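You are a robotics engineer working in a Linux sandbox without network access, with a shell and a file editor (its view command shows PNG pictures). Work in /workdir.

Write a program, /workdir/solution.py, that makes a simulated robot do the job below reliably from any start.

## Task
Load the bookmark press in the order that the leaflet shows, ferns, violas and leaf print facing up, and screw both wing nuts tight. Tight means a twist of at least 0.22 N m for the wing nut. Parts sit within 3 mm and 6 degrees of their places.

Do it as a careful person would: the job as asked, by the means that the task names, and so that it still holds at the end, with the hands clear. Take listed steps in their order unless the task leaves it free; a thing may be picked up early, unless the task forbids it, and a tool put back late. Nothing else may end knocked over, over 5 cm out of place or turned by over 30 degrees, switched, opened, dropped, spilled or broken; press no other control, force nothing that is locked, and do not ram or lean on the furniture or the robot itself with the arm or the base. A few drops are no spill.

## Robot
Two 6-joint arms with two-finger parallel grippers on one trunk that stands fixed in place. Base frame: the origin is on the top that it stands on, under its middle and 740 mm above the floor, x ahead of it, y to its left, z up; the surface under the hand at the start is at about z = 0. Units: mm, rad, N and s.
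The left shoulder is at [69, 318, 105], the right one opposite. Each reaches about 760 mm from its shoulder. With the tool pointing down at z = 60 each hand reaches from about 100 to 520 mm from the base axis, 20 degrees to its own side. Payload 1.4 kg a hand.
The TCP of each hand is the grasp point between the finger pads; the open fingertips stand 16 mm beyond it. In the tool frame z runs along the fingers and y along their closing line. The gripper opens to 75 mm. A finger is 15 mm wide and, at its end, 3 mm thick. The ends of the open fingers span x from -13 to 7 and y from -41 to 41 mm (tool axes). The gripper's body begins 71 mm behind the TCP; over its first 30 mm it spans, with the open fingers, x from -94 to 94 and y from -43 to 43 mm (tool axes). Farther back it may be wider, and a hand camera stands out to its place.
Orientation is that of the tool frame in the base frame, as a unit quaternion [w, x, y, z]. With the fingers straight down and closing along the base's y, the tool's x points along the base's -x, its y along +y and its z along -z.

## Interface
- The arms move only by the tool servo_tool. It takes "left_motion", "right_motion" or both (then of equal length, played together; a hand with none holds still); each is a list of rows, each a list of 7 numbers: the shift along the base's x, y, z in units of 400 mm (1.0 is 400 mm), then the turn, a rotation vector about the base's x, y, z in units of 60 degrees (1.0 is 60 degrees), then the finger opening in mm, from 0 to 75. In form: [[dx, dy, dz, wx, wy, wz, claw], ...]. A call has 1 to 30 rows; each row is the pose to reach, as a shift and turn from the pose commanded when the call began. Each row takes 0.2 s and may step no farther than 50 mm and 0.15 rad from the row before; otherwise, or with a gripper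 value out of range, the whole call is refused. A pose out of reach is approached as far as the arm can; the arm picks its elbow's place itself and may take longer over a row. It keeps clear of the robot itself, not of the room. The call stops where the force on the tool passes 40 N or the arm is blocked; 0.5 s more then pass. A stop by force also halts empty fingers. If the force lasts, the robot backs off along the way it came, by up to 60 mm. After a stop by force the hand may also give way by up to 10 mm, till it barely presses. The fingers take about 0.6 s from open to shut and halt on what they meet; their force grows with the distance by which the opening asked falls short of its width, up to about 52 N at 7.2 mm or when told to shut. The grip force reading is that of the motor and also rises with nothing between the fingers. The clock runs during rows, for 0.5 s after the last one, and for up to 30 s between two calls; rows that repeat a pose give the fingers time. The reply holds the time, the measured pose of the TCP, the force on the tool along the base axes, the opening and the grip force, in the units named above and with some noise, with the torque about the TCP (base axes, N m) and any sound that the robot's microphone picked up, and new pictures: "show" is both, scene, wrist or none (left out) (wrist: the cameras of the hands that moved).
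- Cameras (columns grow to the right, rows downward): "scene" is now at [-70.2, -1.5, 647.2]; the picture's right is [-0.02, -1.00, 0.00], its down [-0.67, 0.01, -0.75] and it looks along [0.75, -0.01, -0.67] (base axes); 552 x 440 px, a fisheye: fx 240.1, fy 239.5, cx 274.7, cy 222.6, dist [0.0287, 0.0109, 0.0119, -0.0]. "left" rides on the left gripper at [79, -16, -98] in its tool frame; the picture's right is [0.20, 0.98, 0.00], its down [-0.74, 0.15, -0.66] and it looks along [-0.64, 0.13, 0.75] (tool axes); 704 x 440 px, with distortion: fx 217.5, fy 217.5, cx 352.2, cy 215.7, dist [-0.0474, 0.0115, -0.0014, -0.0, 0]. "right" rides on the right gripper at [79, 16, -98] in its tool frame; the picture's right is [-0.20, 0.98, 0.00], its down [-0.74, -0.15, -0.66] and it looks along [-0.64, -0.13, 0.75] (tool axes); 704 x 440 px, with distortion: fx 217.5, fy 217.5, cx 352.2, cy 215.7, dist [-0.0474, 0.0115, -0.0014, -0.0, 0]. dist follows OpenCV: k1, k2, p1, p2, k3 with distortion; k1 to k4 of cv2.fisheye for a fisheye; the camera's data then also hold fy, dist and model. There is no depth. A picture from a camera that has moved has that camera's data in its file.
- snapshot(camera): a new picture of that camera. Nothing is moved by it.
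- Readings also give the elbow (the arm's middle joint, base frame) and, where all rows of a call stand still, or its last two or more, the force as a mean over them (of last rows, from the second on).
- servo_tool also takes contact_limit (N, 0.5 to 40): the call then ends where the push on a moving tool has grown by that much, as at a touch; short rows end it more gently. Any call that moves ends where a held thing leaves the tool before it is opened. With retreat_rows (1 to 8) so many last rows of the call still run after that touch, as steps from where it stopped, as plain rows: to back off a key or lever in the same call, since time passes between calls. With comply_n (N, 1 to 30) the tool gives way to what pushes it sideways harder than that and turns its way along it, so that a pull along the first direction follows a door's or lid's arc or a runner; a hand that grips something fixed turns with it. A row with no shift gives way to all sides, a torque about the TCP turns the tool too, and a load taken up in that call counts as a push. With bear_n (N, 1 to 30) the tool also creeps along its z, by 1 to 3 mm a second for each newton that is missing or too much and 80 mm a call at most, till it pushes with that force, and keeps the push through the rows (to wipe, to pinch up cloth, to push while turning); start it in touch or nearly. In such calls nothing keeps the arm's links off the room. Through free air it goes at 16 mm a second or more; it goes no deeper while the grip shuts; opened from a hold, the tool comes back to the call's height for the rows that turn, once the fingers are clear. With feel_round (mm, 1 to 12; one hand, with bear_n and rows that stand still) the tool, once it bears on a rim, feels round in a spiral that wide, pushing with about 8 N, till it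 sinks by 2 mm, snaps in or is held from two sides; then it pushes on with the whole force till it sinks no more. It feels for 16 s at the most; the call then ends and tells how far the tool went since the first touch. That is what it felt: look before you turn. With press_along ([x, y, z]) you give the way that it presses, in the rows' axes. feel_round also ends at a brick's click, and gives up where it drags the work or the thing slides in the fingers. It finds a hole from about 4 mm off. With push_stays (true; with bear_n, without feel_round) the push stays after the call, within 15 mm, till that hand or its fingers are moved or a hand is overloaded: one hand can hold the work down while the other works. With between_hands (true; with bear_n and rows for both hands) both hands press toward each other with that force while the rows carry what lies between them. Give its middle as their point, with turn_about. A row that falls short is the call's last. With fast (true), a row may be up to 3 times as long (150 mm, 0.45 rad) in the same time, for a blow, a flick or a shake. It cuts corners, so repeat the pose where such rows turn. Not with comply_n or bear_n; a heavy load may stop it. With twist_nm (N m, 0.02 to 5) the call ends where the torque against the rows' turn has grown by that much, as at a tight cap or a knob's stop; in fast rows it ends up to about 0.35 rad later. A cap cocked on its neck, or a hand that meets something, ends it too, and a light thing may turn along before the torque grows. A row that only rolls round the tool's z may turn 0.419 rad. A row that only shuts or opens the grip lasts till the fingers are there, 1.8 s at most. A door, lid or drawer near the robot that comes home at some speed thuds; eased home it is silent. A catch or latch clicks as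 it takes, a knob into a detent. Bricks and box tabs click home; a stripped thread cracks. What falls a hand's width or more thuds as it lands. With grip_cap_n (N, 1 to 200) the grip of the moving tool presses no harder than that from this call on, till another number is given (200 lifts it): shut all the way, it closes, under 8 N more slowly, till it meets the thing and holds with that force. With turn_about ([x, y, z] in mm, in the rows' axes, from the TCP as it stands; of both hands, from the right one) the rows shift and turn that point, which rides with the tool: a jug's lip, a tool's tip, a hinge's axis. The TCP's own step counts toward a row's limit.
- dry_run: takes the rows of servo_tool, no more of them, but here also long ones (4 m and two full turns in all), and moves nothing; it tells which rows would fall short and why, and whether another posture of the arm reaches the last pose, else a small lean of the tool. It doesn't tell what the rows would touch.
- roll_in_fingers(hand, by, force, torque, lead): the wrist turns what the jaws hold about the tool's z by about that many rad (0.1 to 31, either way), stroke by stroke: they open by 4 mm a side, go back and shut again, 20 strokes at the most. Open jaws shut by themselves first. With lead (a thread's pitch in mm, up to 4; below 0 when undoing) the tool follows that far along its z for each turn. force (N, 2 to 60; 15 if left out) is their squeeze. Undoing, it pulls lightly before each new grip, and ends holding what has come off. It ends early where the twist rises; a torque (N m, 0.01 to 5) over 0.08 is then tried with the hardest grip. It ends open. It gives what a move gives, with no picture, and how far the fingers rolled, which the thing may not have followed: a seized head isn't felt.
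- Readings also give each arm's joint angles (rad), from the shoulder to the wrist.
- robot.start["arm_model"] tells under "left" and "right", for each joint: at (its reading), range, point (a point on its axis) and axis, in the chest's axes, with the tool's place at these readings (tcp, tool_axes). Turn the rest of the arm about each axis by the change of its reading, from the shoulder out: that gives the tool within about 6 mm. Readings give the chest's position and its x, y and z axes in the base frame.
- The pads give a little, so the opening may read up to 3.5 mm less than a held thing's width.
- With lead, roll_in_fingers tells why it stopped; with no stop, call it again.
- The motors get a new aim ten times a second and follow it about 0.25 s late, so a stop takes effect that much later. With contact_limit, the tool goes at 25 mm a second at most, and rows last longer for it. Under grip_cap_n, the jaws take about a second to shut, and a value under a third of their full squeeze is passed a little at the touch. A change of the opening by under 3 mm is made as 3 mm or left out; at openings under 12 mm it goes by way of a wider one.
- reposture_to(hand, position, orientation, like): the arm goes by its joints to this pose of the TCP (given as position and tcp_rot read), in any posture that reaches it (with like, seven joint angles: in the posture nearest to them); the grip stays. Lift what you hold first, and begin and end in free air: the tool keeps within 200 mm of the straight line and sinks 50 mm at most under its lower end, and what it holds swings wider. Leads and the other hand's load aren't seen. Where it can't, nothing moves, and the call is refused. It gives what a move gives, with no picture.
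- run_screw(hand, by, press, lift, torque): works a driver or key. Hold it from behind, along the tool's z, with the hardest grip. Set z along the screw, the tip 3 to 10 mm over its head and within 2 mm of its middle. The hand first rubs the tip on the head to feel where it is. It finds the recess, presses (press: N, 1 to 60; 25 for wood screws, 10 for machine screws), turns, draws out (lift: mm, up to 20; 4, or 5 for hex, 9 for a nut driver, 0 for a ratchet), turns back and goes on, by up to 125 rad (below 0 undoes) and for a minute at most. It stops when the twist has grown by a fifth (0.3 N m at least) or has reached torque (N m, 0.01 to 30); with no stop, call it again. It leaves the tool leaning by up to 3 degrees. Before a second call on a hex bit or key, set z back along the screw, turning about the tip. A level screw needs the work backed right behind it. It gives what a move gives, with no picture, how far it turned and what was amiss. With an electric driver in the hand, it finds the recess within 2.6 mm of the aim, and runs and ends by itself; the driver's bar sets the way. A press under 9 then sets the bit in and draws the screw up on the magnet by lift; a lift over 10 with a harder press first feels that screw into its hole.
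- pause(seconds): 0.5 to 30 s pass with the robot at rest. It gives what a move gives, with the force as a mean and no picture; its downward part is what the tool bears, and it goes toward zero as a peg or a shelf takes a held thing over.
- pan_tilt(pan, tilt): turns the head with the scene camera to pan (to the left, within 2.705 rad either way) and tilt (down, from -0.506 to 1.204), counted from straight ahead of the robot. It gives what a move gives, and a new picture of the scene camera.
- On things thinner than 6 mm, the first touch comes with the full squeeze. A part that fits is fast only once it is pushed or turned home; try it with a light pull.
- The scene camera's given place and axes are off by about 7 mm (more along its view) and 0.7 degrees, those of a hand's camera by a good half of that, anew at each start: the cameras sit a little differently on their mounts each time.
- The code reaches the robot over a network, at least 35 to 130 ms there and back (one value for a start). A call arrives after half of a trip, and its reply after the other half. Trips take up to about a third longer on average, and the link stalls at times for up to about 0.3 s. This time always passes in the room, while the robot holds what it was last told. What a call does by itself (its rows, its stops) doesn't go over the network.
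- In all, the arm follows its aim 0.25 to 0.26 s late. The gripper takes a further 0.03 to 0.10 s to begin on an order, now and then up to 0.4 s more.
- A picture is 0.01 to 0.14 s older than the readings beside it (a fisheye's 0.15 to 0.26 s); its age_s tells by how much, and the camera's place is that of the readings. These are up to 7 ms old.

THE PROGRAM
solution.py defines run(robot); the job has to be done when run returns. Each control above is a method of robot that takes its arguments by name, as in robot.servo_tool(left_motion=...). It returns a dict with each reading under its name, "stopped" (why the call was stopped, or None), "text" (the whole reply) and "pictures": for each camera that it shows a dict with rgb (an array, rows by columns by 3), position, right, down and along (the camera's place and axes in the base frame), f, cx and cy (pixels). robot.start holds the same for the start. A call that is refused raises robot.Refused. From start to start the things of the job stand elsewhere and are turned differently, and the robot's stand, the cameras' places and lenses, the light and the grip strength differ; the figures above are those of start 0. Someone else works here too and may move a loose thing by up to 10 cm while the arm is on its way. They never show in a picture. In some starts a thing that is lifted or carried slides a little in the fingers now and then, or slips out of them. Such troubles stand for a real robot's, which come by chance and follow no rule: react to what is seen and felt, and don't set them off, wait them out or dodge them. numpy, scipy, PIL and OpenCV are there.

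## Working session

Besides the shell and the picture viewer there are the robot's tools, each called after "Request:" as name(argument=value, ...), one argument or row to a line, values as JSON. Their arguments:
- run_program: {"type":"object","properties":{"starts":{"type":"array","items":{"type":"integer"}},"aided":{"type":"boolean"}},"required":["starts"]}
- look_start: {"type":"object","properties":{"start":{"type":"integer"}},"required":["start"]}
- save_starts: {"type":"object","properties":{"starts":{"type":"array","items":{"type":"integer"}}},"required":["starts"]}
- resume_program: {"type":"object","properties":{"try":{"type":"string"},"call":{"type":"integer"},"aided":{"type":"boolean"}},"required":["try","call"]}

Start 0 reads:
time: 0.0
left_position: [186.4, 628.1, 118.6]
left_tcp_rot: [-0.003, -0.004, 1.0, 0.006]
left_ft_force: [0.3, 0.1, 1.1]
left_wrist_torque: [0.02, 0.0, -0.02]
left_finger_gap: 75.0
left_grasp_force: 0.1
left_joint angles: [-1.087, 0.372, 0.0, 1.408, 1.353, 1.581, -1.08]
left_elbow: [114.0, 403.0, 351.0]
right_position: [301.8, -297.6, 125.5]
right_tcp_rot: [-0.02, 0.002, 1.0, 0.001]
right_ft_force: [-0.2, -0.4, 0.0]
right_wrist_torque: [-0.01, 0.02, -0.02]
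right_finger_gap: 75.0
right_grasp_force: 0.2
right_joint angles: [0.007, 0.089, 0.0, 1.738, 1.354, 1.569, 0.01]
right_elbow: [103.8, -299.8, 368.0]
chest position: [-0.1, -0.1, 105.1]
chest axes: [[1.0, 0.0, 0.0], [0.0, 1.0, 0.0], [0.0, 0.0, 1.0]]
head pan, tilt: [-0.017, 0.73]
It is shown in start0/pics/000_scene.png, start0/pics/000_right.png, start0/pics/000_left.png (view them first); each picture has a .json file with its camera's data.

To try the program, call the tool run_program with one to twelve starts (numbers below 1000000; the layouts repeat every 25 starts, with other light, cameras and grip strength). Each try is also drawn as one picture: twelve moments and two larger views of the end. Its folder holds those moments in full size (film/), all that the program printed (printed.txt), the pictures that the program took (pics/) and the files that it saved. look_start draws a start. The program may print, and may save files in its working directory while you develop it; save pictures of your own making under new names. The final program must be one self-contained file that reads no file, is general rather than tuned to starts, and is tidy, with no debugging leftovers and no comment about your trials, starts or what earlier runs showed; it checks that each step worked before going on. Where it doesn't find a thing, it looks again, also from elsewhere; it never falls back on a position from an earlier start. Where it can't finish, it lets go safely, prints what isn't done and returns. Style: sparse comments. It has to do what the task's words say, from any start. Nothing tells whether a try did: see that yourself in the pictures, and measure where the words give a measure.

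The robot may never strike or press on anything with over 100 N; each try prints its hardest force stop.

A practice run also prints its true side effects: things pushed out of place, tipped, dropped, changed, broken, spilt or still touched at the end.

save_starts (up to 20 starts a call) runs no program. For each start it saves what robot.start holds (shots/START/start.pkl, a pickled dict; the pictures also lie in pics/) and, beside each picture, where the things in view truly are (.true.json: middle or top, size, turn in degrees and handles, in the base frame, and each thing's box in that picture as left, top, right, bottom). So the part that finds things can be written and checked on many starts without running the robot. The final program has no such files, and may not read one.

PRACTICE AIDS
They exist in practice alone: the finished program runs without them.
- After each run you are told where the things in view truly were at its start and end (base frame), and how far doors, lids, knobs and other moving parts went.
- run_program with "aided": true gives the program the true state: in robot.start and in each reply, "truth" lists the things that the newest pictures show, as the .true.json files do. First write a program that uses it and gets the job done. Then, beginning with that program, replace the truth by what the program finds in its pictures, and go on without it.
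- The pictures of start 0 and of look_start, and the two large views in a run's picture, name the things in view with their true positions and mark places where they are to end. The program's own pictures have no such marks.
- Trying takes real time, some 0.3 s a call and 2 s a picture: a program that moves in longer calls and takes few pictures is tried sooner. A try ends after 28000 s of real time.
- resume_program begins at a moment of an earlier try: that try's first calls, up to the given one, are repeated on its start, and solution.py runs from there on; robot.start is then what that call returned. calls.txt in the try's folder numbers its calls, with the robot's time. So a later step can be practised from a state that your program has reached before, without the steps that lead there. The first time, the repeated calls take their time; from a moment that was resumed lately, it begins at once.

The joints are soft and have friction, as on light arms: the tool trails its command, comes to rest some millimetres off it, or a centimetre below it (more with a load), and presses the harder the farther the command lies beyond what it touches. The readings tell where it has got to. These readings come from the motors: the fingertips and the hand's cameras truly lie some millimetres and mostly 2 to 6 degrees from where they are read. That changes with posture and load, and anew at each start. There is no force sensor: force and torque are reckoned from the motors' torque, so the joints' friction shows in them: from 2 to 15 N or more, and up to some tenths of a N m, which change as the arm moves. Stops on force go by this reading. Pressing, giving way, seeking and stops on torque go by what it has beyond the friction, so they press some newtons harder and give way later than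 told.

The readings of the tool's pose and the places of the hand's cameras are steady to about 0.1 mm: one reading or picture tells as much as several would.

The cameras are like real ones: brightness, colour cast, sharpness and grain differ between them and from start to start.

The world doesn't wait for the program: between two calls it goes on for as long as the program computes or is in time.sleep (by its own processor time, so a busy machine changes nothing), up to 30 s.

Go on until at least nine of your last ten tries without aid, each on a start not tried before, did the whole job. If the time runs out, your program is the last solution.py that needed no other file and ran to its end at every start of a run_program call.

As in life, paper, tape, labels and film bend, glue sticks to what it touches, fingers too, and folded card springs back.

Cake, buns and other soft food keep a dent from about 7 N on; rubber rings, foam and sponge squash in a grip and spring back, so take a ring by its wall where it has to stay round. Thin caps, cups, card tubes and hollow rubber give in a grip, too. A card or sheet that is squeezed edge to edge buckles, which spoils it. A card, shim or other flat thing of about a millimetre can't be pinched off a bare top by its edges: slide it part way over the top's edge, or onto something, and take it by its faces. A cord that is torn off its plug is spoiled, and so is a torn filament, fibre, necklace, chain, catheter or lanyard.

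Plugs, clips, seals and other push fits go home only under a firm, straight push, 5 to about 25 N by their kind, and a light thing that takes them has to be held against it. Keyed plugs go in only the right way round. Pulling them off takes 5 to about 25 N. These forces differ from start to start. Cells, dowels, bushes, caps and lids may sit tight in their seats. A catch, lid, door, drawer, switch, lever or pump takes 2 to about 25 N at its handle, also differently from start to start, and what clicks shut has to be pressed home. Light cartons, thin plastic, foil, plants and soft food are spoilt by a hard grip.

```bash
cd /workdir; ls -la . start0 start0/pics; cat start0/pics/*.json; nproc; free -g; python3 --version
```

```text
.:
total 16
drwxr-xr-x  4 agent agent 4096 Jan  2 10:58 .
drwxr-xr-x 22 root  root  4096 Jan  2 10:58 ..
drwxr-xr-x  2 agent agent 4096 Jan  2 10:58 pics
drwxr-xr-x  3 agent agent 4096 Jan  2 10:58 start0

start0:
total 12
drwxr-xr-x 3 agent agent 4096 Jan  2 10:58 .
drwxr-xr-x 4 agent agent 4096 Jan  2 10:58 ..
drwxr-xr-x 2 agent agent 4096 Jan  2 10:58 pics

start0/pics:
total 1220
drwxr-xr-x 2 agent agent   4096 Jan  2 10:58 .
drwxr-xr-x 3 agent agent   4096 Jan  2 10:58 ..
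-rw-r--r-- 1 agent agent    272 Jan  1  1970 000_left.json
-rw-r--r-- 1 agent agent 439072 Jan  1  1970 000_left.png
-rw-r--r-- 1 agent agent    274 Jan  1  1970 000_right.json
-rw-r--r-- 1 agent agent 442767 Jan  1  1970 000_right.png
-rw-r--r-- 1 agent agent    268 Jan  1  1970 000_scene.json
-rw-r--r-- 1 agent agent 337176 Jan  1  1970 000_scene.png
{"position": [108.1, 610.4, 217.9], "right": [-0.2105, 0.9775, 0.0145], "down": [0.7406, 0.1498, 0.6551], "along": [0.6381, 0.1486, -0.7555], "f": 217.5, "cx": 352.2, "cy": 215.7, "fy": 217.5, "dist": [-0.0474, 0.0115, -0.0014, -0.0, 0], "model": "radial", "age_s": 0.039}{"position": [225.8, -281.5, 227.0], "right": [0.2058, 0.9786, -0.0051], "down": [0.764, -0.1574, 0.6257], "along": [0.6115, -0.1326, -0.7801], "f": 217.5, "cx": 352.2, "cy": 215.7, "fy": 217.5, "dist": [-0.0474, 0.0115, -0.0014, -0.0, 0], "model": "radial", "age_s": 0.029}{"position": [-70.2, -1.5, 647.2], "right": [-0.0167, -0.9999, 0.0], "down": [-0.6664, 0.0111, -0.7455], "along": [0.7454, -0.0124, -0.6665], "f": 240.1, "cx": 274.7, "cy": 222.6, "fy": 239.5, "dist": [0.0287, 0.0109, 0.0119, -0.0], "model": "fisheye", "age_s": 0.165}2
               total        used        free      shared  buff/cache   available
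Mem:               3           0           3           0           0           3
Swap:              0           0           0
Python 3.13.15
```

View /workdir/start0/pics/000_scene.png

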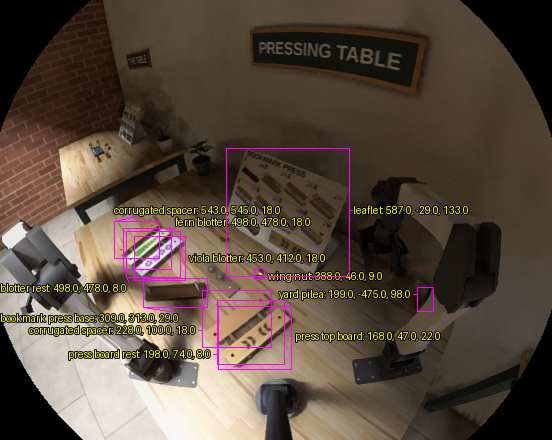

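View /workdir/start0/pics/000_right.png

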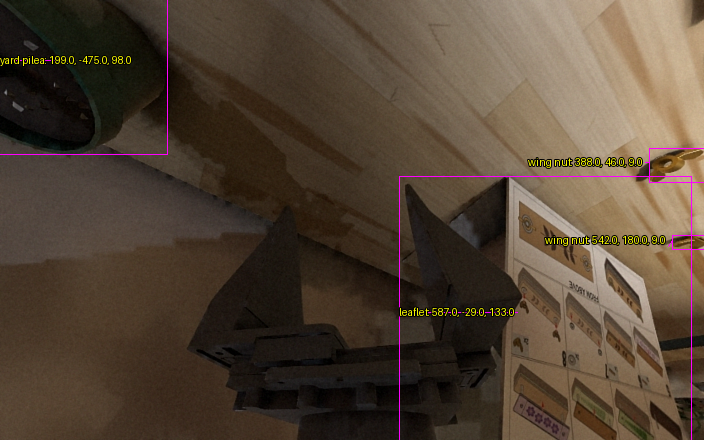

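View /workdir/start0/pics/000_left.png

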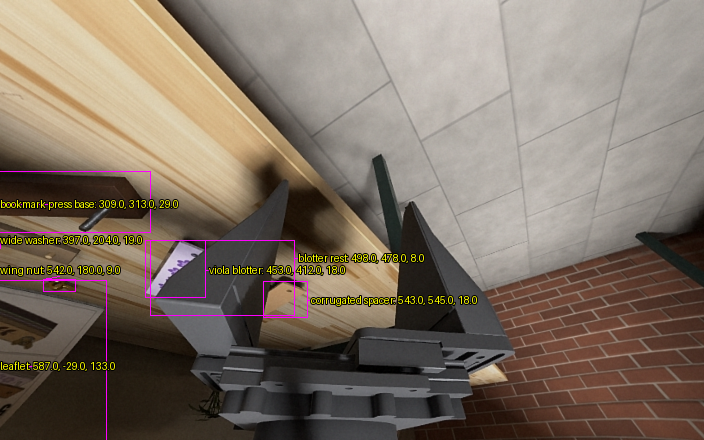

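Request:
save_starts(
  starts=[0,1,2,3,4,5,6,7,8,9,10,11,12,13,14,15,16,17,18,19],
)

```text
shots/0: start.pkl, pics/000_scene.true.json, pics/000_right.true.json, pics/000_left.true.json
shots/1: start.pkl, pics/000_scene.true.json, pics/000_right.true.json, pics/000_left.true.json
shots/2: start.pkl, pics/000_scene.true.json, pics/000_right.true.json, pics/000_left.true.json
shots/3: start.pkl, pics/000_scene.true.json, pics/000_right.true.json, pics/000_left.true.json
shots/4: start.pkl, pics/000_scene.true.json, pics/000_right.true.json, pics/000_left.true.json
shots/5: start.pkl, pics/000_scene.true.json, pics/000_right.true.json, pics/000_left.true.json
shots/6: start.pkl, pics/000_scene.true.json, pics/000_right.true.json, pics/000_left.true.json
shots/7: start.pkl, pics/000_scene.true.json, pics/000_right.true.json, pics/000_left.true.json
shots/8: start.pkl, pics/000_scene.true.json, pics/000_right.true.json, pics/000_left.true.json
shots/9: start.pkl, pics/000_scene.true.json, pics/000_right.true.json, pics/000_left.true.json
shots/10: start.pkl, pics/000_scene.true.json, pics/000_right.true.json, pics/000_left.true.json
shots/11: start.pkl, pics/000_scene.true.json, pics/000_right.true.json, pics/000_left.true.json
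shots/12: start.pkl, pics/000_scene.true.json, pics/000_right.true.json, pics/000_left.true.json
shots/13: start.pkl, pics/000_scene.true.json, pics/000_right.true.json, pics/000_left.true.json
shots/14: start.pkl, pics/000_scene.true.json, pics/000_right.true.json, pics/000_left.true.json
shots/15: start.pkl, pics/000_scene.true.json, pics/000_right.true.json, pics/000_left.true.json
shots/16: start.pkl, pics/000_scene.true.json, pics/000_right.true.json, pics/000_left.true.json
shots/17: start.pkl, pics/000_scene.true.json, pics/000_right.true.json, pics/000_left.true.json
shots/18: start.pkl, pics/000_scene.true.json, pics/000_right.true.json, pics/000_left.true.json
shots/19: start.pkl, pics/000_scene.true.json, pics/000_right.true.json, pics/000_left.true.json
```

Request:
look_start(
  start=1,
)

```text
time: 0.0
left_position: [396.9, 297.3, 112.6]
left_tcp_rot: [-0.013, -0.001, 1.0, 0.0]
left_ft_force: [0.8, -0.3, 0.3]
left_wrist_torque: [0.01, 0.0, -0.02]
left_finger_gap: 74.9
left_grasp_force: 0.1
left_joint angles: [0.007, 0.45, 0.0, 1.323, 1.393, 1.571, 0.009]
left_elbow: [195.0, 298.9, 343.0]
right_position: [394.8, -296.6, 121.5]
right_tcp_rot: [-0.023, 0.003, 1.0, 0.002]
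right_ft_force: [0.0, -0.3, 1.1]
right_wrist_torque: [0.0, 0.02, -0.01]
right_finger_gap: 74.9
right_grasp_force: 0.1
right_joint angles: [0.007, 0.464, 0.0, 1.274, 1.449, 1.566, 0.01]
right_elbow: [198.0, -299.0, 340.9]
chest position: [0.0, 0.1, 105.0]
chest axes: [[1.0, 0.0, 0.0], [0.0, 1.0, 0.0], [0.0, 0.0, 1.0]]
head pan, tilt: [0.466, 1.201]
pictures: runs/002_start1/pics/000_scene.png, runs/002_start1/pics/000_right.png, runs/002_start1/pics/000_left.png
```

```bash
cd /workdir; cat shots/0/pics/000_scene.true.json; echo; python3 -c "
import pickle
d=pickle.load(open('shots/0/start.pkl','rb'))
for k,v in d.items():
    if k=='pictures':
        for c,p in v.items(): print(c,{a:(b.shape if a=='rgb' else b) for a,b in p.items()})
    else: print(k,':',repr(v))
"; pip list 2>/dev/null
```

```text
{"time_s": 0.0, "things": [{"name": "bookmark press base", "centre": [309.0, 313.0, 29.0], "size": [200.0, 50.0, 58.0], "yaw": 97.0, "tilt": 0, "foot_top_z": [0.0, 58.0], "box": [143, 278, 207, 307]}, {"name": "fern blotter", "centre": [498.0, 478.0, 18.0], "size": [200.0, 50.0, 4.0], "yaw": -34.0, "tilt": 0, "foot_top_z": [16.0, 20.0], "box": [123, 228, 171, 269]}, {"name": "corrugated spacer", "centre": [228.0, 100.0, 18.0], "size": [200.0, 50.0, 4.0], "yaw": -48.0, "tilt": 0, "foot_top_z": [16.0, 20.0], "box": [202, 290, 271, 347]}, {"name": "viola blotter", "centre": [453.0, 412.0, 18.0], "size": [200.0, 50.0, 4.0], "yaw": -34.0, "tilt": 0, "foot_top_z": [16.0, 20.0], "box": [134, 236, 185, 280]}, {"name": "corrugated spacer", "centre": [543.0, 545.0, 18.0], "size": [200.0, 50.0, 4.0], "yaw": -34.0, "tilt": 0, "foot_top_z": [16.0, 20.0], "box": [114, 221, 159, 258]}, {"name": "press top board", "centre": [168.0, 47.0, 22.0], "size": [200.0, 50.0, 12.0], "yaw": -48.0, "tilt":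 0, "foot_top_z": [16.0, 28.0], "box": [218, 306, 291, 369]}, {"name": "wide washer", "centre": [397.0, 204.0, 19.0], "size": [24.0, 24.0, 2.0], "yaw": -133.0, "tilt": 0, "foot_top_z": [18.0, 20.0]}, {"name": "wing nut", "centre": [388.0, 46.0, 9.0], "size": [40.0, 17.0, 21.0], "yaw": 154.0, "tilt": 90, "foot_top_z": [0.0, 17.0], "box": [254, 268, 264, 279]}, {"name": "wing nut", "centre": [542.0, 180.0, 9.0], "size": [40.0, 17.0, 21.0], "yaw": 72.0, "tilt": 90, "foot_top_z": [0.0, 17.0]}, {"name": "yard pilea", "centre": [199.0, -475.0, 98.0], "size": [103.0, 111.0, 197.0], "yaw": 153.0, "tilt": 0, "foot_top_z": [0.0, 197.0], "box": [417, 287, 433, 311]}, {"name": "blotter rest", "centre": [498.0, 478.0, 8.0], "size": [220.0, 140.0, 16.0], "yaw": -124.0, "tilt": 0, "foot_top_z": [0.0, 16.0], "box": [126, 231, 180, 277]}, {"name": "leaflet", "centre": [587.0, -29.0, 133.0], "size": [420.0, 193.0, 265.0], "yaw": -131.0, "tilt": 0, "foot_top_z": [0.0, 265.0], "box": [226, 148, 349, 276]}, {"name": "press board rest", "centre": [198.0, 74.0, 8.0], "size": [140.0, 140.0, 16.0], "yaw": -138.0, "tilt": 0, "foot_top_z": [0.0, 16.0], "box": [217, 300, 284, 364]}]}
stopped : None
text : 'time: 0.0\nleft_position: [186.4, 628.1, 118.6]\nleft_tcp_rot: [-0.003, -0.004, 1.0, 0.006]\nleft_ft_force: [0.3, 0.1, 1.1]\nleft_wrist_torque: [0.02, 0.0, -0.02]\nleft_finger_gap: 75.0\nleft_grasp_force: 0.1\nleft_joint angles: [-1.087, 0.372, 0.0, 1.408, 1.353, 1.581, -1.08]\nleft_elbow: [114.0, 403.0, 351.0]\nright_position: [301.8, -297.6, 125.5]\nright_tcp_rot: [-0.02, 0.002, 1.0, 0.001]\nright_ft_force: [-0.2, -0.4, 0.0]\nright_wrist_torque: [-0.01, 0.02, -0.02]\nright_finger_gap: 75.0\nright_grasp_force: 0.2\nright_joint angles: [0.007, 0.089, 0.0, 1.738, 1.354, 1.569, 0.01]\nright_elbow: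 [103.8, -299.8, 368.0]\nchest position: [-0.1, -0.1, 105.1]\nchest axes: [[1.0, 0.0, 0.0], [0.0, 1.0, 0.0], [0.0, 0.0, 1.0]]\nhead pan, tilt: [-0.017, 0.73]'
time : 0.0
left_position : [186.4, 628.1, 118.6]
left_tcp_rot : [-0.003, -0.004, 1.0, 0.006]
left_ft_force : [0.3, 0.1, 1.1]
left_wrist_torque : [0.02, 0.0, -0.02]
left_finger_gap : 75.0
left_grasp_force : 0.1
left_joint angles : [-1.087, 0.372, 0.0, 1.408, 1.353, 1.581, -1.08]
left_elbow : [114.0, 403.0, 351.0]
right_position : [301.8, -297.6, 125.5]
right_tcp_rot : [-0.02, 0.002, 1.0, 0.001]
right_ft_force : [-0.2, -0.4, 0.0]
right_wrist_torque : [-0.01, 0.02, -0.02]
right_finger_gap : 75.0
right_grasp_force : 0.2
right_joint angles : [0.007, 0.089, 0.0, 1.738, 1.354, 1.569, 0.01]
right_elbow : [103.8, -299.8, 368.0]
chest position : [-0.1, -0.1, 105.1]
chest axes : [[1.0, 0.0, 0.0], [0.0, 1.0, 0.0], [0.0, 0.0, 1.0]]
head pan, tilt : [-0.017, 0.73]
scene {'position': array([-70.2,  -1.5, 647.2]), 'right': array([-0.0167, -0.9999,  0.    ]), 'down': array([-0.6664,  0.0111, -0.7455]), 'along': array([ 0.7454, -0.0124, -0.6665]), 'f': 240.1, 'cx': 274.7, 'cy': 222.6, 'fy': 239.5, 'dist': array([ 0.0287,  0.0109,  0.0119, -0.    ]), 'model': 'fisheye', 'age_s': 0.165, 'rgb': (440, 552, 3)}
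right {'position': array([ 225.8, -281.5,  227. ]), 'right': array([ 0.2058,  0.9786, -0.0051]), 'down': array([ 0.764 , -0.1574,  0.6257]), 'along': array([ 0.6115, -0.1326, -0.7801]), 'f': 217.5, 'cx': 352.2, 'cy': 215.7, 'fy': 217.5, 'dist': array([-0.0474,  0.0115, -0.0014, -0.    ,  0.    ]), 'model': 'radial', 'age_s': 0.029, 'rgb': (440, 704, 3)}
left {'position': array([108.1, 610.4, 217.9]), 'right': array([-0.2105,  0.9775,  0.0145]), 'down': array([0.7406, 0.1498, 0.6551]), 'along': array([ 0.6381,  0.1486, -0.7555]), 'f': 217.5, 'cx': 352.2, 'cy': 215.7, 'fy': 217.5, 'dist': array([-0.0474,  0.0115, -0.0014, -0.    ,  0.    ]), 'model': 'radial', 'age_s': 0.039, 'rgb': (440, 704, 3)}
arm_model : {'left': {'at': [-1.08769, 0.3721, 0.0, 1.40831, 1.35315, 1.58109, -1.07966], 'range': [[-2.58309, 3.01942], [-1.53589, 2.05949], [0.0, 0.0], [0.03491, 3.05433], [-1.53589, 1.53589], [0.03491, 3.10669], [-2.05949, 2.05949]], 'point': [[60.0, 300.0, -40.9], [69.3, 317.7, 0.0], [69.3, 317.7, 0.0], [113.9, 402.7, 246.0], [231.0, 626.0, 253.6], [249.6, 661.5, 180.0], [231.1, 626.9, 144.4]], 'axis': [[0.0, 0.0, -1.0], [-0.8856, 0.4645, 0.0], [0.0, 0.0, 0.0], [-0.8856, 0.4645, 0.0], [-0.8856, 0.4645, 0.0], [0.4645, 0.8856, 0.0079], [0.0054, -0.0118, 0.9999]], 'slides': [False, False, False, False, False, False, False], 'tcp': [186.4, 628.1, 13.6], 'tool_axes': [[-1.0, -0.0082, 0.0053], [-0.0082, 0.9999, 0.0118], [-0.0054, 0.0118, -0.9999]]}, 'right': {'at': [0.00768, 0.08919, 0.0, 1.73835, 1.35472, 1.56923, 0.0103], 'range': [[-2.58309, 3.01942], [-1.53589, 2.05949], [0.0, 0.0], [0.03491, 3.05433], [-1.53589, 1.53589], [0.03491, 3.10669], [-2.05949, 2.05949]], 'point': [[60.0, -300.0, -40.9], [80.0, -299.8, 0.0], [80.0, -299.8, 0.0], [103.5, -299.6, 263.0], [355.7, -297.7,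 258.8], [392.2, -297.5, 183.2], [351.3, -297.7, 149.6]], 'axis': [[0.0, 0.0, 1.0], [-0.0076, 1.0, 0.0], [0.0, 0.0, 0.0], [-0.0076, 1.0, 0.0], [-0.0076, 1.0, 0.0], [-0.9991, -0.0076, 0.0407], [-0.0407, 0.0012, -0.9992]], 'slides': [False, False, False, False, False, False, False], 'tcp': [302.0, -297.4, 20.5], 'tool_axes': [[-0.9992, 0.0027, 0.0407], [0.0027, 1.0, 0.0011], [-0.0407, 0.0012, -0.9992]]}}
```

View /workdir/runs/002_start1/pics/000_scene.png

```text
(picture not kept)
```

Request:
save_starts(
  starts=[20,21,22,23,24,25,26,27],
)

```text
shots/20: start.pkl, pics/000_scene.true.json, pics/000_right.true.json, pics/000_left.true.json
shots/21: start.pkl, pics/000_scene.true.json, pics/000_right.true.json, pics/000_left.true.json
shots/22: start.pkl, pics/000_scene.true.json, pics/000_right.true.json, pics/000_left.true.json
shots/23: start.pkl, pics/000_scene.true.json, pics/000_right.true.json, pics/000_left.true.json
shots/24: start.pkl, pics/000_scene.true.json, pics/000_right.true.json, pics/000_left.true.json
shots/25: start.pkl, pics/000_scene.true.json, pics/000_right.true.json, pics/000_left.true.json
shots/26: start.pkl, pics/000_scene.true.json, pics/000_right.true.json, pics/000_left.true.json
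shots/27: start.pkl, pics/000_scene.true.json, pics/000_right.true.json, pics/000_left.true.json
```

```bash
cd /workdir; cat > survey.py <<'E'
import json,pickle,glob,numpy as np
for s in range(28):
    th={}
    for c in ['scene','left','right']:
        for t in json.load(open(f'shots/{s}/pics/000_{c}.true.json'))['things']:
            th[(t['name'],tuple(t['centre']))]=t
    d=pickle.load(open(f'shots/{s}/start.pkl','rb'))
    print('---',s,d['left_position'],d['right_position'],d['head pan, tilt'],d['pictures']['scene']['position'])
    for k,t in sorted(th.items()):
        ex={a:b for a,b in t.items() if a not in('name','centre','size','yaw','tilt','foot_top_z','box')}
        print('  ',t['name'],t['centre'],t['size'],t['yaw'],t['tilt'],ex or '')
E
python3 survey.py | head -230
```

```text
--- 0 [186.4, 628.1, 118.6] [301.8, -297.6, 125.5] [-0.017, 0.73] [-70.2  -1.5 647.2]
   blotter rest [498.0, 478.0, 8.0] [220.0, 140.0, 16.0] -124.0 0 
   bookmark press base [309.0, 313.0, 29.0] [200.0, 50.0, 58.0] 97.0 0 
   corrugated spacer [228.0, 100.0, 18.0] [200.0, 50.0, 4.0] -48.0 0 
   corrugated spacer [543.0, 545.0, 18.0] [200.0, 50.0, 4.0] -34.0 0 
   fern blotter [498.0, 478.0, 18.0] [200.0, 50.0, 4.0] -34.0 0 
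   leaflet [587.0, -29.0, 133.0] [420.0, 193.0, 265.0] -131.0 0 
   press board rest [198.0, 74.0, 8.0] [140.0, 140.0, 16.0] -138.0 0 
   press top board [168.0, 47.0, 22.0] [200.0, 50.0, 12.0] -48.0 0 
   viola blotter [453.0, 412.0, 18.0] [200.0, 50.0, 4.0] -34.0 0 
   wide washer [397.0, 204.0, 19.0] [24.0, 24.0, 2.0] -133.0 0 
   wing nut [388.0, 46.0, 9.0] [40.0, 17.0, 21.0] 154.0 90 
   wing nut [542.0, 180.0, 9.0] [40.0, 17.0, 21.0] 72.0 90 
   yard pilea [199.0, -475.0, 98.0] [103.0, 111.0, 197.0] 153.0 0 
--- 1 [396.9, 297.3, 112.6] [394.8, -296.6, 121.5] [0.466, 1.201] [-107.4   26.5  611.6]
   blotter rest [329.0, 334.0, 8.0] [220.0, 140.0, 16.0] -83.0 0 
   bookmark press base [277.0, 88.0, 29.0] [200.0, 50.0, 58.0] -87.0 0 
   corrugated spacer [319.0, 413.0, 18.0] [200.0, 50.0, 4.0] 7.0 0 
   corrugated spacer [353.0, -92.0, 18.0] [200.0, 50.0, 4.0] -18.0 0 
   fern blotter [329.0, 334.0, 18.0] [200.0, 50.0, 4.0] 7.0 0 
   leaflet [624.0, 72.0, 133.0] [420.0, 193.0, 265.0] -94.0 0 
   press board rest [341.0, -130.0, 8.0] [140.0, 140.0, 16.0] -108.0 0 
   press top board [394.0, -236.0, 9.0] [200.0, 50.0, 12.0] -134.0 7 
   viola blotter [340.0, 255.0, 18.0] [200.0, 50.0, 4.0] 7.0 0 
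   wide washer [380.0, 101.0, 19.0] [24.0, 24.0, 2.0] -89.0 0 
   wide washer [381.0, 57.0, 19.0] [24.0, 24.0, 2.0] -89.0 0 
   wing nut [199.0, -1.0, 9.0] [40.0, 17.0, 21.0] -70.0 90 
   wing nut [205.0, 136.0, 9.0] [40.0, 17.0, 21.0] -60.0 90 
   wing nut board [381.0, 79.0, 10.0] [190.0, 50.0, 20.0] -89.0 0 
   yard pilea [677.0, -495.0, 98.0] [103.0, 111.0, 197.0] -162.0 0 
--- 2 [396.2, 296.5, 103.2] [396.5, -297.0, 117.9] [-0.033, 1.201] [-101.2   -2.   611.5]
   blotter rest [245.0, 45.0, 8.0] [220.0, 140.0, 16.0] -87.0 0 
   bookmark press base [189.0, -216.0, 29.0] [200.0, 50.0, 58.0] 103.0 0 
   corrugated spacer [241.0, 125.0, 18.0] [200.0, 50.0, 4.0] 3.0 0 
   corrugated spacer [305.0, -417.0, 18.0] [200.0, 50.0, 4.0] 32.0 0 
   fern blotter [245.0, 45.0, 18.0] [200.0, 50.0, 4.0] 3.0 0 
   leaflet [613.0, -171.0, 133.0] [420.0, 193.0, 265.0] -90.0 0 
   press board rest [326.0, -451.0, 8.0] [140.0, 140.0, 16.0] -58.0 0 
   press top board [348.0, -485.0, 22.0] [200.0, 50.0, 12.0] 32.0 0 
   viola blotter [248.0, -34.0, 18.0] [200.0, 50.0, 4.0] 3.0 0 
   wide washer [316.0, -207.0, 19.0] [24.0, 24.0, 2.0] -74.0 0 
   wide washer [328.0, -249.0, 19.0] [24.0, 24.0, 2.0] -74.0 0 
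   wing nut [447.0, -134.0, 9.0] [40.0, 17.0, 21.0] -113.0 90 
   wing nut [459.0, -214.0, 9.0] [40.0, 17.0, 21.0] -142.0 90 
   wing nut board [322.0, -228.0, 10.0] [190.0, 50.0, 20.0] -74.0 0 
   yard pothos [687.0, 405.0, 87.0] [119.0, 130.0, 174.0] -95.0 0 
--- 3 [393.3, 296.9, 113.2] [387.8, -220.9, 120.1] [0.81, 1.098] [-113.8   48.5  618. ]
   blotter rest [435.0, 434.0, 8.0] [220.0, 140.0, 16.0] -128.0 0 
   bookmark press base [253.0, 282.0, 29.0] [200.0, 50.0, 58.0] 176.0 0 
   corrugated spacer [248.0, 83.0, 18.0] [200.0, 50.0, 4.0] -56.0 0 
   corrugated spacer [484.0, 497.0, 18.0] [200.0, 50.0, 4.0] -38.0 0 
   fern blotter [435.0, 434.0, 18.0] [200.0, 50.0, 4.0] -38.0 0 
   leaflet [616.0, 7.0, 133.0] [420.0, 193.0, 265.0] -137.0 0 
   press board rest [215.0, 60.0, 8.0] [140.0, 140.0, 16.0] -146.0 0 
   press top board [209.0, 32.0, 22.0] [200.0, 50.0, 12.0] -51.0 0 
   viola blotter [386.0, 371.0, 18.0] [200.0, 50.0, 4.0] -38.0 0 
   wide washer [433.0, 119.0, 19.0] [24.0, 24.0, 2.0] -113.0 0 
   wide washer [450.0, 159.0, 19.0] [24.0, 24.0, 2.0] -113.0 0 
   wing nut [123.0, -17.0, 9.0] [40.0, 17.0, 21.0] 31.0 90 
   wing nut [514.0, 201.0, 9.0] [40.0, 17.0, 21.0] 50.0 90 
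   wing nut board [442.0, 139.0, 10.0] [190.0, 50.0, 20.0] -113.0 0 
   yard pilea [199.0, -475.0, 98.0] [103.0, 111.0, 197.0] 153.0 0 
--- 4 [398.3, 296.3, 108.7] [397.4, -296.4, 117.0] [0.213, 1.068] [-92.3  14.6 620.1]
   blotter rest [232.0, 179.0, 8.0] [220.0, 140.0, 16.0] -104.0 0 
   bookmark press base [285.0, -94.0, 29.0] [200.0, 50.0, 58.0] -93.0 0 
   corrugated spacer [251.0, 257.0, 18.0] [200.0, 50.0, 4.0] -14.0 0 
   corrugated spacer [298.0, -289.0, 18.0] [200.0, 50.0, 4.0] 9.0 0 
   fern blotter [232.0, 179.0, 18.0] [200.0, 50.0, 4.0] -14.0 0 
   leaflet [615.0, -107.0, 133.0] [420.0, 193.0, 265.0] -81.0 0 
   press board rest [304.0, -329.0, 8.0] [140.0, 140.0, 16.0] -81.0 0 
   press top board [238.0, -367.0, 20.0] [200.0, 50.0, 12.0] -12.0 8 
   viola blotter [212.0, 102.0, 18.0] [200.0, 50.0, 4.0] -14.0 0 
   wide washer [388.0, -35.0, 19.0] [24.0, 24.0, 2.0] -86.0 0 
   wide washer [391.0, -79.0, 19.0] [24.0, 24.0, 2.0] -86.0 0 
   wing nut [190.0, -140.0, 9.0] [40.0, 17.0, 21.0] 164.0 90 
   wing nut [433.0, -44.0, 9.0] [40.0, 17.0, 21.0] 36.0 90 
   wing nut board [389.0, -57.0, 10.0] [190.0, 50.0, 20.0] -86.0 0 
   yard pothos [687.0, 505.0, 87.0] [119.0, 130.0, 174.0] -95.0 0 
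--- 5 [398.5, 296.6, 108.4] [397.3, -297.2, 116.8] [0.497, 0.953] [-92.2  36.8 628.5]
   blotter rest [230.0, 375.0, 8.0] [220.0, 140.0, 16.0] -85.0 0 
   bookmark press base [163.0, 111.0, 29.0] [200.0, 50.0, 58.0] 110.0 0 
   corrugated spacer [202.0, -85.0, 18.0] [200.0, 50.0, 4.0] 6.0 0 
   corrugated spacer [224.0, 455.0, 18.0] [200.0, 50.0, 4.0] 5.0 0 
   fern blotter [230.0, 375.0, 18.0] [200.0, 50.0, 4.0] 5.0 0 
   leaflet [603.0, 170.0, 133.0] [420.0, 193.0, 265.0] -74.0 0 
   press board rest [206.0, -124.0, 8.0] [140.0, 140.0, 16.0] -84.0 0 
   press top board [149.0, -160.0, 21.0] [200.0, 50.0, 12.0] -17.0 9 
   viola blotter [237.0, 296.0, 18.0] [200.0, 50.0, 4.0] 5.0 0 
   wide washer [354.0, 55.0, 19.0] [24.0, 24.0, 2.0] -91.0 0 
   wing nut [416.0, 197.0, 9.0] [40.0, 17.0, 21.0] -12.0 90 
   wing nut [419.0, 27.0, 9.0] [40.0, 17.0, 21.0] 106.0 90 
   wing nut board [354.0, 33.0, 10.0] [190.0, 50.0, 20.0] -91.0 0 
   yard pilea [677.0, -495.0, 98.0] [103.0, 111.0, 197.0] -162.0 0 
--- 6 [398.8, 296.6, 113.7] [386.8, -220.7, 118.6] [0.494, 1.162] [-105.5   29.4  613.8]
   blotter rest [532.0, 443.0, 8.0] [220.0, 140.0, 16.0] -148.0 0 
   bookmark press base [345.0, 234.0, 29.0] [200.0, 50.0, 58.0] -125.0 0 
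   corrugated spacer [261.0, 11.0, 18.0] [200.0, 50.0, 4.0] -51.0 0 
   corrugated spacer [600.0, 485.0, 18.0] [200.0, 50.0, 4.0] -58.0 0 
   fern blotter [532.0, 443.0, 18.0] [200.0, 50.0, 4.0] -58.0 0 
   leaflet [648.0, 47.0, 133.0] [420.0, 193.0, 265.0] -144.0 0 
   press board rest [230.0, -14.0, 8.0] [140.0, 140.0, 16.0] -141.0 0 
   press top board [158.0, 34.0, 18.0] [200.0, 50.0, 12.0] -57.0 7 
   viola blotter [464.0, 400.0, 18.0] [200.0, 50.0, 4.0] -58.0 0 
   wide washer [384.0, 151.0, 19.0] [24.0, 24.0, 2.0] -135.0 0 
   wide washer [415.0, 182.0, 19.0] [24.0, 24.0, 2.0] -135.0 0 
   wing nut [418.0, 77.0, 9.0] [40.0, 17.0, 21.0] -159.0 90 
   wing nut [521.0, 206.0, 9.0] [40.0, 17.0, 21.0] 128.0 90 
   wing nut board [400.0, 166.0, 10.0] [190.0, 50.0, 20.0] -135.0 0 
   yard pilea [199.0, -475.0, 98.0] [103.0, 111.0, 197.0] 153.0 0 
--- 7 [397.0, 296.2, 109.1] [387.5, -220.5, 116.6] [0.241, 1.051] [-91.6  16.7 621.2]
   blotter rest [530.0, 446.0, 8.0] [220.0, 140.0, 16.0] -115.0 0 
   bookmark press base [281.0, 272.0, 29.0] [200.0, 50.0, 58.0] -44.0 0 
   corrugated spacer [255.0, 103.0, 18.0] [200.0, 50.0, 4.0] -46.0 0 
   corrugated spacer [564.0, 519.0, 18.0] [200.0, 50.0, 4.0] -25.0 0 
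   fern blotter [530.0, 446.0, 18.0] [200.0, 50.0, 4.0] -25.0 0 
   leaflet [587.0, 45.0, 133.0] [420.0, 193.0, 265.0] -131.0 0 
   press board rest [226.0, 75.0, 8.0] [140.0, 140.0, 16.0] -136.0 0 
   press top board [178.0, -59.0, 6.0] [200.0, 50.0, 12.0] 139.0 0 
   viola blotter [496.0, 374.0, 18.0] [200.0, 50.0, 4.0] -25.0 0 
   wide washer [380.0, 155.0, 19.0] [24.0, 24.0, 2.0] -143.0 0 
   wide washer [415.0, 182.0, 19.0] [24.0, 24.0, 2.0] -143.0 0 
   wing nut [231.0, 228.0, 9.0] [40.0, 17.0, 21.0] 85.0 90 
   wing nut [478.0, 168.0, 9.0] [40.0, 17.0, 21.0] -85.0 90 
   wing nut board [398.0, 168.0, 10.0] [190.0, 50.0, 20.0] -143.0 0 
   yard pilea [199.0, -475.0, 98.0] [103.0, 111.0, 197.0] 153.0 0 
--- 8 [305.3, 296.6, 128.8] [397.7, -297.2, 116.7] [-0.679, 1.201] [-114.2  -37.   611.6]
   blotter rest [245.0, 29.0, 8.0] [220.0, 140.0, 16.0] -49.0 0 
   bookmark press base [337.0, -218.0, 29.0] [200.0, 50.0, 58.0] -41.0 0 
   corrugated spacer [193.0, 89.0, 18.0] [200.0, 50.0, 4.0] 41.0 0 
   corrugated spacer [422.0, -410.0, 18.0] [200.0, 50.0, 4.0] 72.0 0 
   fern blotter [245.0, 29.0, 18.0] [200.0, 50.0, 4.0] 41.0 0 
   leaflet [576.0, 9.0, 133.0] [420.0, 193.0, 265.0] -44.0 0 
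   press board rest [460.0, -422.0, 8.0] [140.0, 140.0, 16.0] -18.0 0 
   press top board [498.0, -434.0, 22.0] [200.0, 50.0, 12.0] 72.0 0 
   viola blotter [298.0, -31.0, 18.0] [200.0, 50.0, 4.0] 41.0 0 
   wide washer [387.0, -148.0, 19.0] [24.0, 24.0, 2.0] -44.0 0 
   wide washer [418.0, -178.0, 19.0] [24.0, 24.0, 2.0] -44.0 0 
   wing nut [187.0, -217.0, 9.0] [40.0, 17.0, 21.0] 120.0 90 
   wing nut [494.0, -152.0, 9.0] [40.0, 17.0, 21.0] 15.0 90 
   wing nut board [403.0, -163.0, 10.0] [190.0, 50.0, 20.0] -44.0 0 
   yard pothos [199.0, 489.0, 87.0] [119.0, 130.0, 174.0] -50.0 0 
--- 9 [396.3, 296.8, 110.1] [396.7, -296.4, 118.2] [0.503, 0.745] [-81.9  42.9 645.7]
   blotter rest [307.0, 387.0, 8.0] [220.0, 140.0, 16.0] -104.0 0 
   bookmark press base [171.0, 113.0, 29.0] [200.0, 50.0, 58.0] 180.0 0 
   corrugated spacer [276.0, -51.0, 18.0] [200.0, 50.0, 4.0] -12.0 0 
   corrugated spacer [327.0, 465.0, 18.0] [200.0, 50.0, 4.0] -14.0 0 
   fern blotter [307.0, 387.0, 18.0] [200.0, 50.0, 4.0] -14.0 0 
   leaflet [569.0, 82.0, 133.0] [420.0, 193.0, 265.0] -100.0 0 
   press board rest [268.0, -90.0, 8.0] [140.0, 140.0, 16.0] -102.0 0 
   press top board [360.0, -214.0, 6.0] [200.0, 50.0, 12.0] 174.0 0 
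   viola blotter [288.0, 309.0, 18.0] [200.0, 50.0, 4.0] -14.0 0 
   wide washer [350.0, 162.0, 19.0] [24.0, 24.0, 2.0] -73.0 0 
   wide washer [363.0, 120.0, 19.0] [24.0, 24.0, 2.0] -73.0 0 
   wing nut [230.0, 49.0, 9.0] [40.0, 17.0, 21.0] -31.0 90 
   wing nut [334.0, 56.0, 8.0] [40.0, 17.0, 21.0] 169.0 90 
   wing nut board [357.0, 141.0, 10.0] [190.0, 50.0, 20.0] -73.0 0 
   yard pilea [677.0, -495.0, 98.0] [103.0, 111.0, 197.0] -162.0 0 
--- 10 [397.4, 296.7, 108.7] [397.2, -298.2, 116.1] [-0.885, 0.925] [-110.   -61.2  630.7]
   blotter rest [352.0, -21.0, 8.0] [220.0, 140.0, 16.0] -93.0 0 
   bookmark press base [295.0, -263.0, 29.0] [200.0, 50.0, 58.0] -90.0 0 
   corrugated spacer [194.0, -470.0, 18.0] [200.0, 50.0, 4.0] 23.0 0 
   corrugated spacer [356.0, 59.0, 18.0] [200.0, 50.0, 4.0] -3.0 0 
   fern blotter [352.0, -21.0, 18.0] [200.0, 50.0, 4.0] -3.0 0 
   leaflet [635.0, -288.0, 133.0] [420.0, 193.0, 265.0] -88.0 0 
   press board rest [210.0, -507.0, 8.0] [140.0, 140.0, 16.0] -67.0 0 
   press top board [318.0, -542.0, 16.0] [200.0, 50.0, 12.0] 38.0 26 
   viola blotter [348.0, -101.0, 18.0] [200.0, 50.0, 4.0] -3.0 0 
   wide washer [397.0, -365.0, 19.0] [24.0, 24.0, 2.0] -91.0 0 
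   wide washer [397.0, -321.0, 19.0] [24.0, 24.0, 2.0] -91.0 0 
   wing nut [414.0, -245.0, 15.0] [40.0, 17.0, 21.0] -114.0 97 
   wing nut board [397.0, -343.0, 10.0] [190.0, 50.0, 20.0] -91.0 0 
   yard pothos [687.0, 305.0, 87.0] [119.0, 130.0, 174.0] -95.0 0 
--- 11 [186.6, 628.8, 109.2] [388.0, -220.7, 117.5] [0.134, 0.84] [-76.5  11.3 637.6]
   bookmark press base [352.0, 225.0, 29.0] [200.0, 50.0, 58.0] -133.0 0 
   corrugated spacer [213.0, 74.0, 18.0] [200.0, 50.0, 4.0] -41.0 0 
   corrugated spacer [608.0, 443.0, 18.0] [200.0, 50.0, 4.0] -36.0 0 
   fern blotter [561.0, 378.0, 18.0] [200.0, 50.0, 4.0] -36.0 0 
   leaflet [640.0, 82.0, 133.0] [420.0, 193.0, 265.0] -140.0 0 
   press board rest [187.0, 43.0, 8.0] [140.0, 140.0, 16.0] -131.0 0 
   press top board [161.0, 13.0, 22.0] [200.0, 50.0, 12.0] -41.0 0 
   viola blotter [513.0, 314.0, 18.0] [200.0, 50.0, 4.0] -36.0 0 
   wide washer [424.0, 192.0, 19.0] [24.0, 24.0, 2.0] -134.0 0 
   wing nut [356.0, 340.0, 9.0] [40.0, 17.0, 21.0] -110.0 90 
   wing nut [443.0, 117.0, 9.0] [40.0, 17.0, 21.0] -2.0 90 
   wing nut board [408.0, 176.0, 10.0] [190.0, 50.0, 20.0] -134.0 0 
   yard pilea [199.0, -475.0, 98.0] [103.0, 111.0, 197.0] 153.0 0 
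--- 12 [395.1, 296.3, 109.9] [386.9, -221.1, 117.3] [0.253, 1.131] [-97.7  16.2 615.8]
   blotter rest [486.0, 491.0, 8.0] [220.0, 140.0, 16.0] -152.0 0 
   bookmark press base [317.0, 257.0, 29.0] [200.0, 50.0, 58.0] -138.0 0 
   corrugated spacer [204.0, 130.0, 18.0] [200.0, 50.0, 4.0] -39.0 0 
   corrugated spacer [556.0, 529.0, 18.0] [200.0, 50.0, 4.0] -62.0 0 
   fern blotter [486.0, 491.0, 18.0] [200.0, 50.0, 4.0] -62.0 0 
   leaflet [551.0, 33.0, 133.0] [420.0, 193.0, 265.0] -140.0 0 
   press board rest [179.0, 99.0, 8.0] [140.0, 140.0, 16.0] -129.0 0 
   press top board [176.0, -17.0, 15.0] [200.0, 50.0, 12.0] -51.0 24 
   viola blotter [415.0, 454.0, 18.0] [200.0, 50.0, 4.0] -62.0 0 
   wide washer [348.0, 181.0, 19.0] [24.0, 24.0, 2.0] -138.0 0 
   wide washer [381.0, 211.0, 19.0] [24.0, 24.0, 2.0] -138.0 0 
   wing nut [233.0, 326.0, 9.0] [40.0, 17.0, 21.0] -157.0 90 
   wing nut [476.0, 206.0, 9.0] [40.0, 17.0, 21.0] -7.0 90 
   wing nut board [365.0, 196.0, 10.0] [190.0, 50.0, 20.0] -138.0 0 
   yard pilea [164.0, -440.0, 98.0] [103.0, 111.0, 197.0] 153.0 0 
--- 13 [396.0, 296.8, 115.4] [304.9, -297.0, 123.9] [0.19, 0.906] [-81.2  15.2 632.2]
   blotter rest [538.0, 425.0, 8.0] [220.0, 140.0, 16.0] -141.0 0 
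   bookmark press base [278.0, 276.0, 29.0] [200.0, 50.0, 58.0] -94.0 0 
   corrugated spacer [167.0, 112.0, 18.0] [200.0, 50.0, 4.0] -35.0 0 
   corrugated spacer [600.0, 475.0, 18.0] [200.0, 50.0, 4.0] -51.0 0 
   fern blotter [538.0, 425.0, 18.0] [200.0, 50.0, 4.0] -51.0 0 
   leaflet [572.0, -14.0, 133.0] [420.0, 193.0, 265.0] -130.0 0 
   press board rest [144.0, 79.0, 8.0] [140.0, 140.0, 16.0] -125.0 0 
   press top board [120.0, 47.0, 22.0] [200.0, 50.0, 12.0] -35.0 0 
   viola blotter [475.0, 375.0, 18.0] [200.0, 50.0, 4.0] -51.0 0 
   wide washer [367.0, 123.0, 19.0] [24.0, 24.0, 2.0] -124.0 0 
   wide washer [391.0, 160.0, 19.0] [24.0, 24.0, 2.0] -124.0 0 
   wing nut [415.0, 47.0, 9.0] [40.0, 17.0, 21.0] 51.0 90 
   wing nut [435.0, 140.0, 9.0] [40.0, 17.0, 21.0] 92.0 90 
   wing nut board [379.0, 142.0, 10.0] [190.0, 50.0, 20.0] -124.0 0 
   yard pilea [199.0, -475.0, 98.0] [103.0, 111.0, 197.0] 153.0 0 
--- 14 [397.5, 296.4, 109.8] [398.0, -297.1, 117.2] [-0.382, 1.171] [-103.2  -22.9  613.2]
   blotter rest [241.0, -18.0, 8.0] [220.0, 140.0, 16.0] -50.0 0 
   bookmark press base [247.0, -283.0, 29.0] [200.0, 50.0, 58.0] -60.0 0 
   corrugated spacer [190.0, 44.0, 18.0] [200.0, 50.0, 4.0] 40.0 0 
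   corrugated spacer [251.0, -550.0, 18.0] [200.0, 50.0, 4.0] 23.0 0 
   fern blotter [241.0, -18.0, 18.0] [200.0, 50.0, 4.0] 40.0 0 
   leaflet [614.0, -175.0, 133.0] [420.0, 193.0, 265.0] -77.0 0 
   press board rest [267.0, -587.0, 8.0] [140.0, 140.0, 16.0] -67.0 0 
   press top board [366.0, -618.0, 19.0] [200.0, 50.0, 12.0] 40.0 7 
   viola blotter [292.0, -79.0, 18.0] [200.0, 50.0, 4.0] 40.0 0 
   wide washer [365.0, -322.0, 19.0] [24.0, 24.0, 2.0] -90.0 0 
   wide washer [365.0, -278.0, 19.0] [24.0, 24.0, 2.0] -90.0 0 Traceback (most recent call last):
  File "/workdir/survey.py", line 11, in <module>
    print('  ',t['name'],t['centre'],t['size'],t['yaw'],t['tilt'],ex or '')
    ~~~~~^^^^^^^^^^^^^^^^^^^^^^^^^^^^^^^^^^^^^^^^^^^^^^^^^^^^^^^^^^^^^^^^^^
BrokenPipeError: [Errno 32] Broken pipe
```

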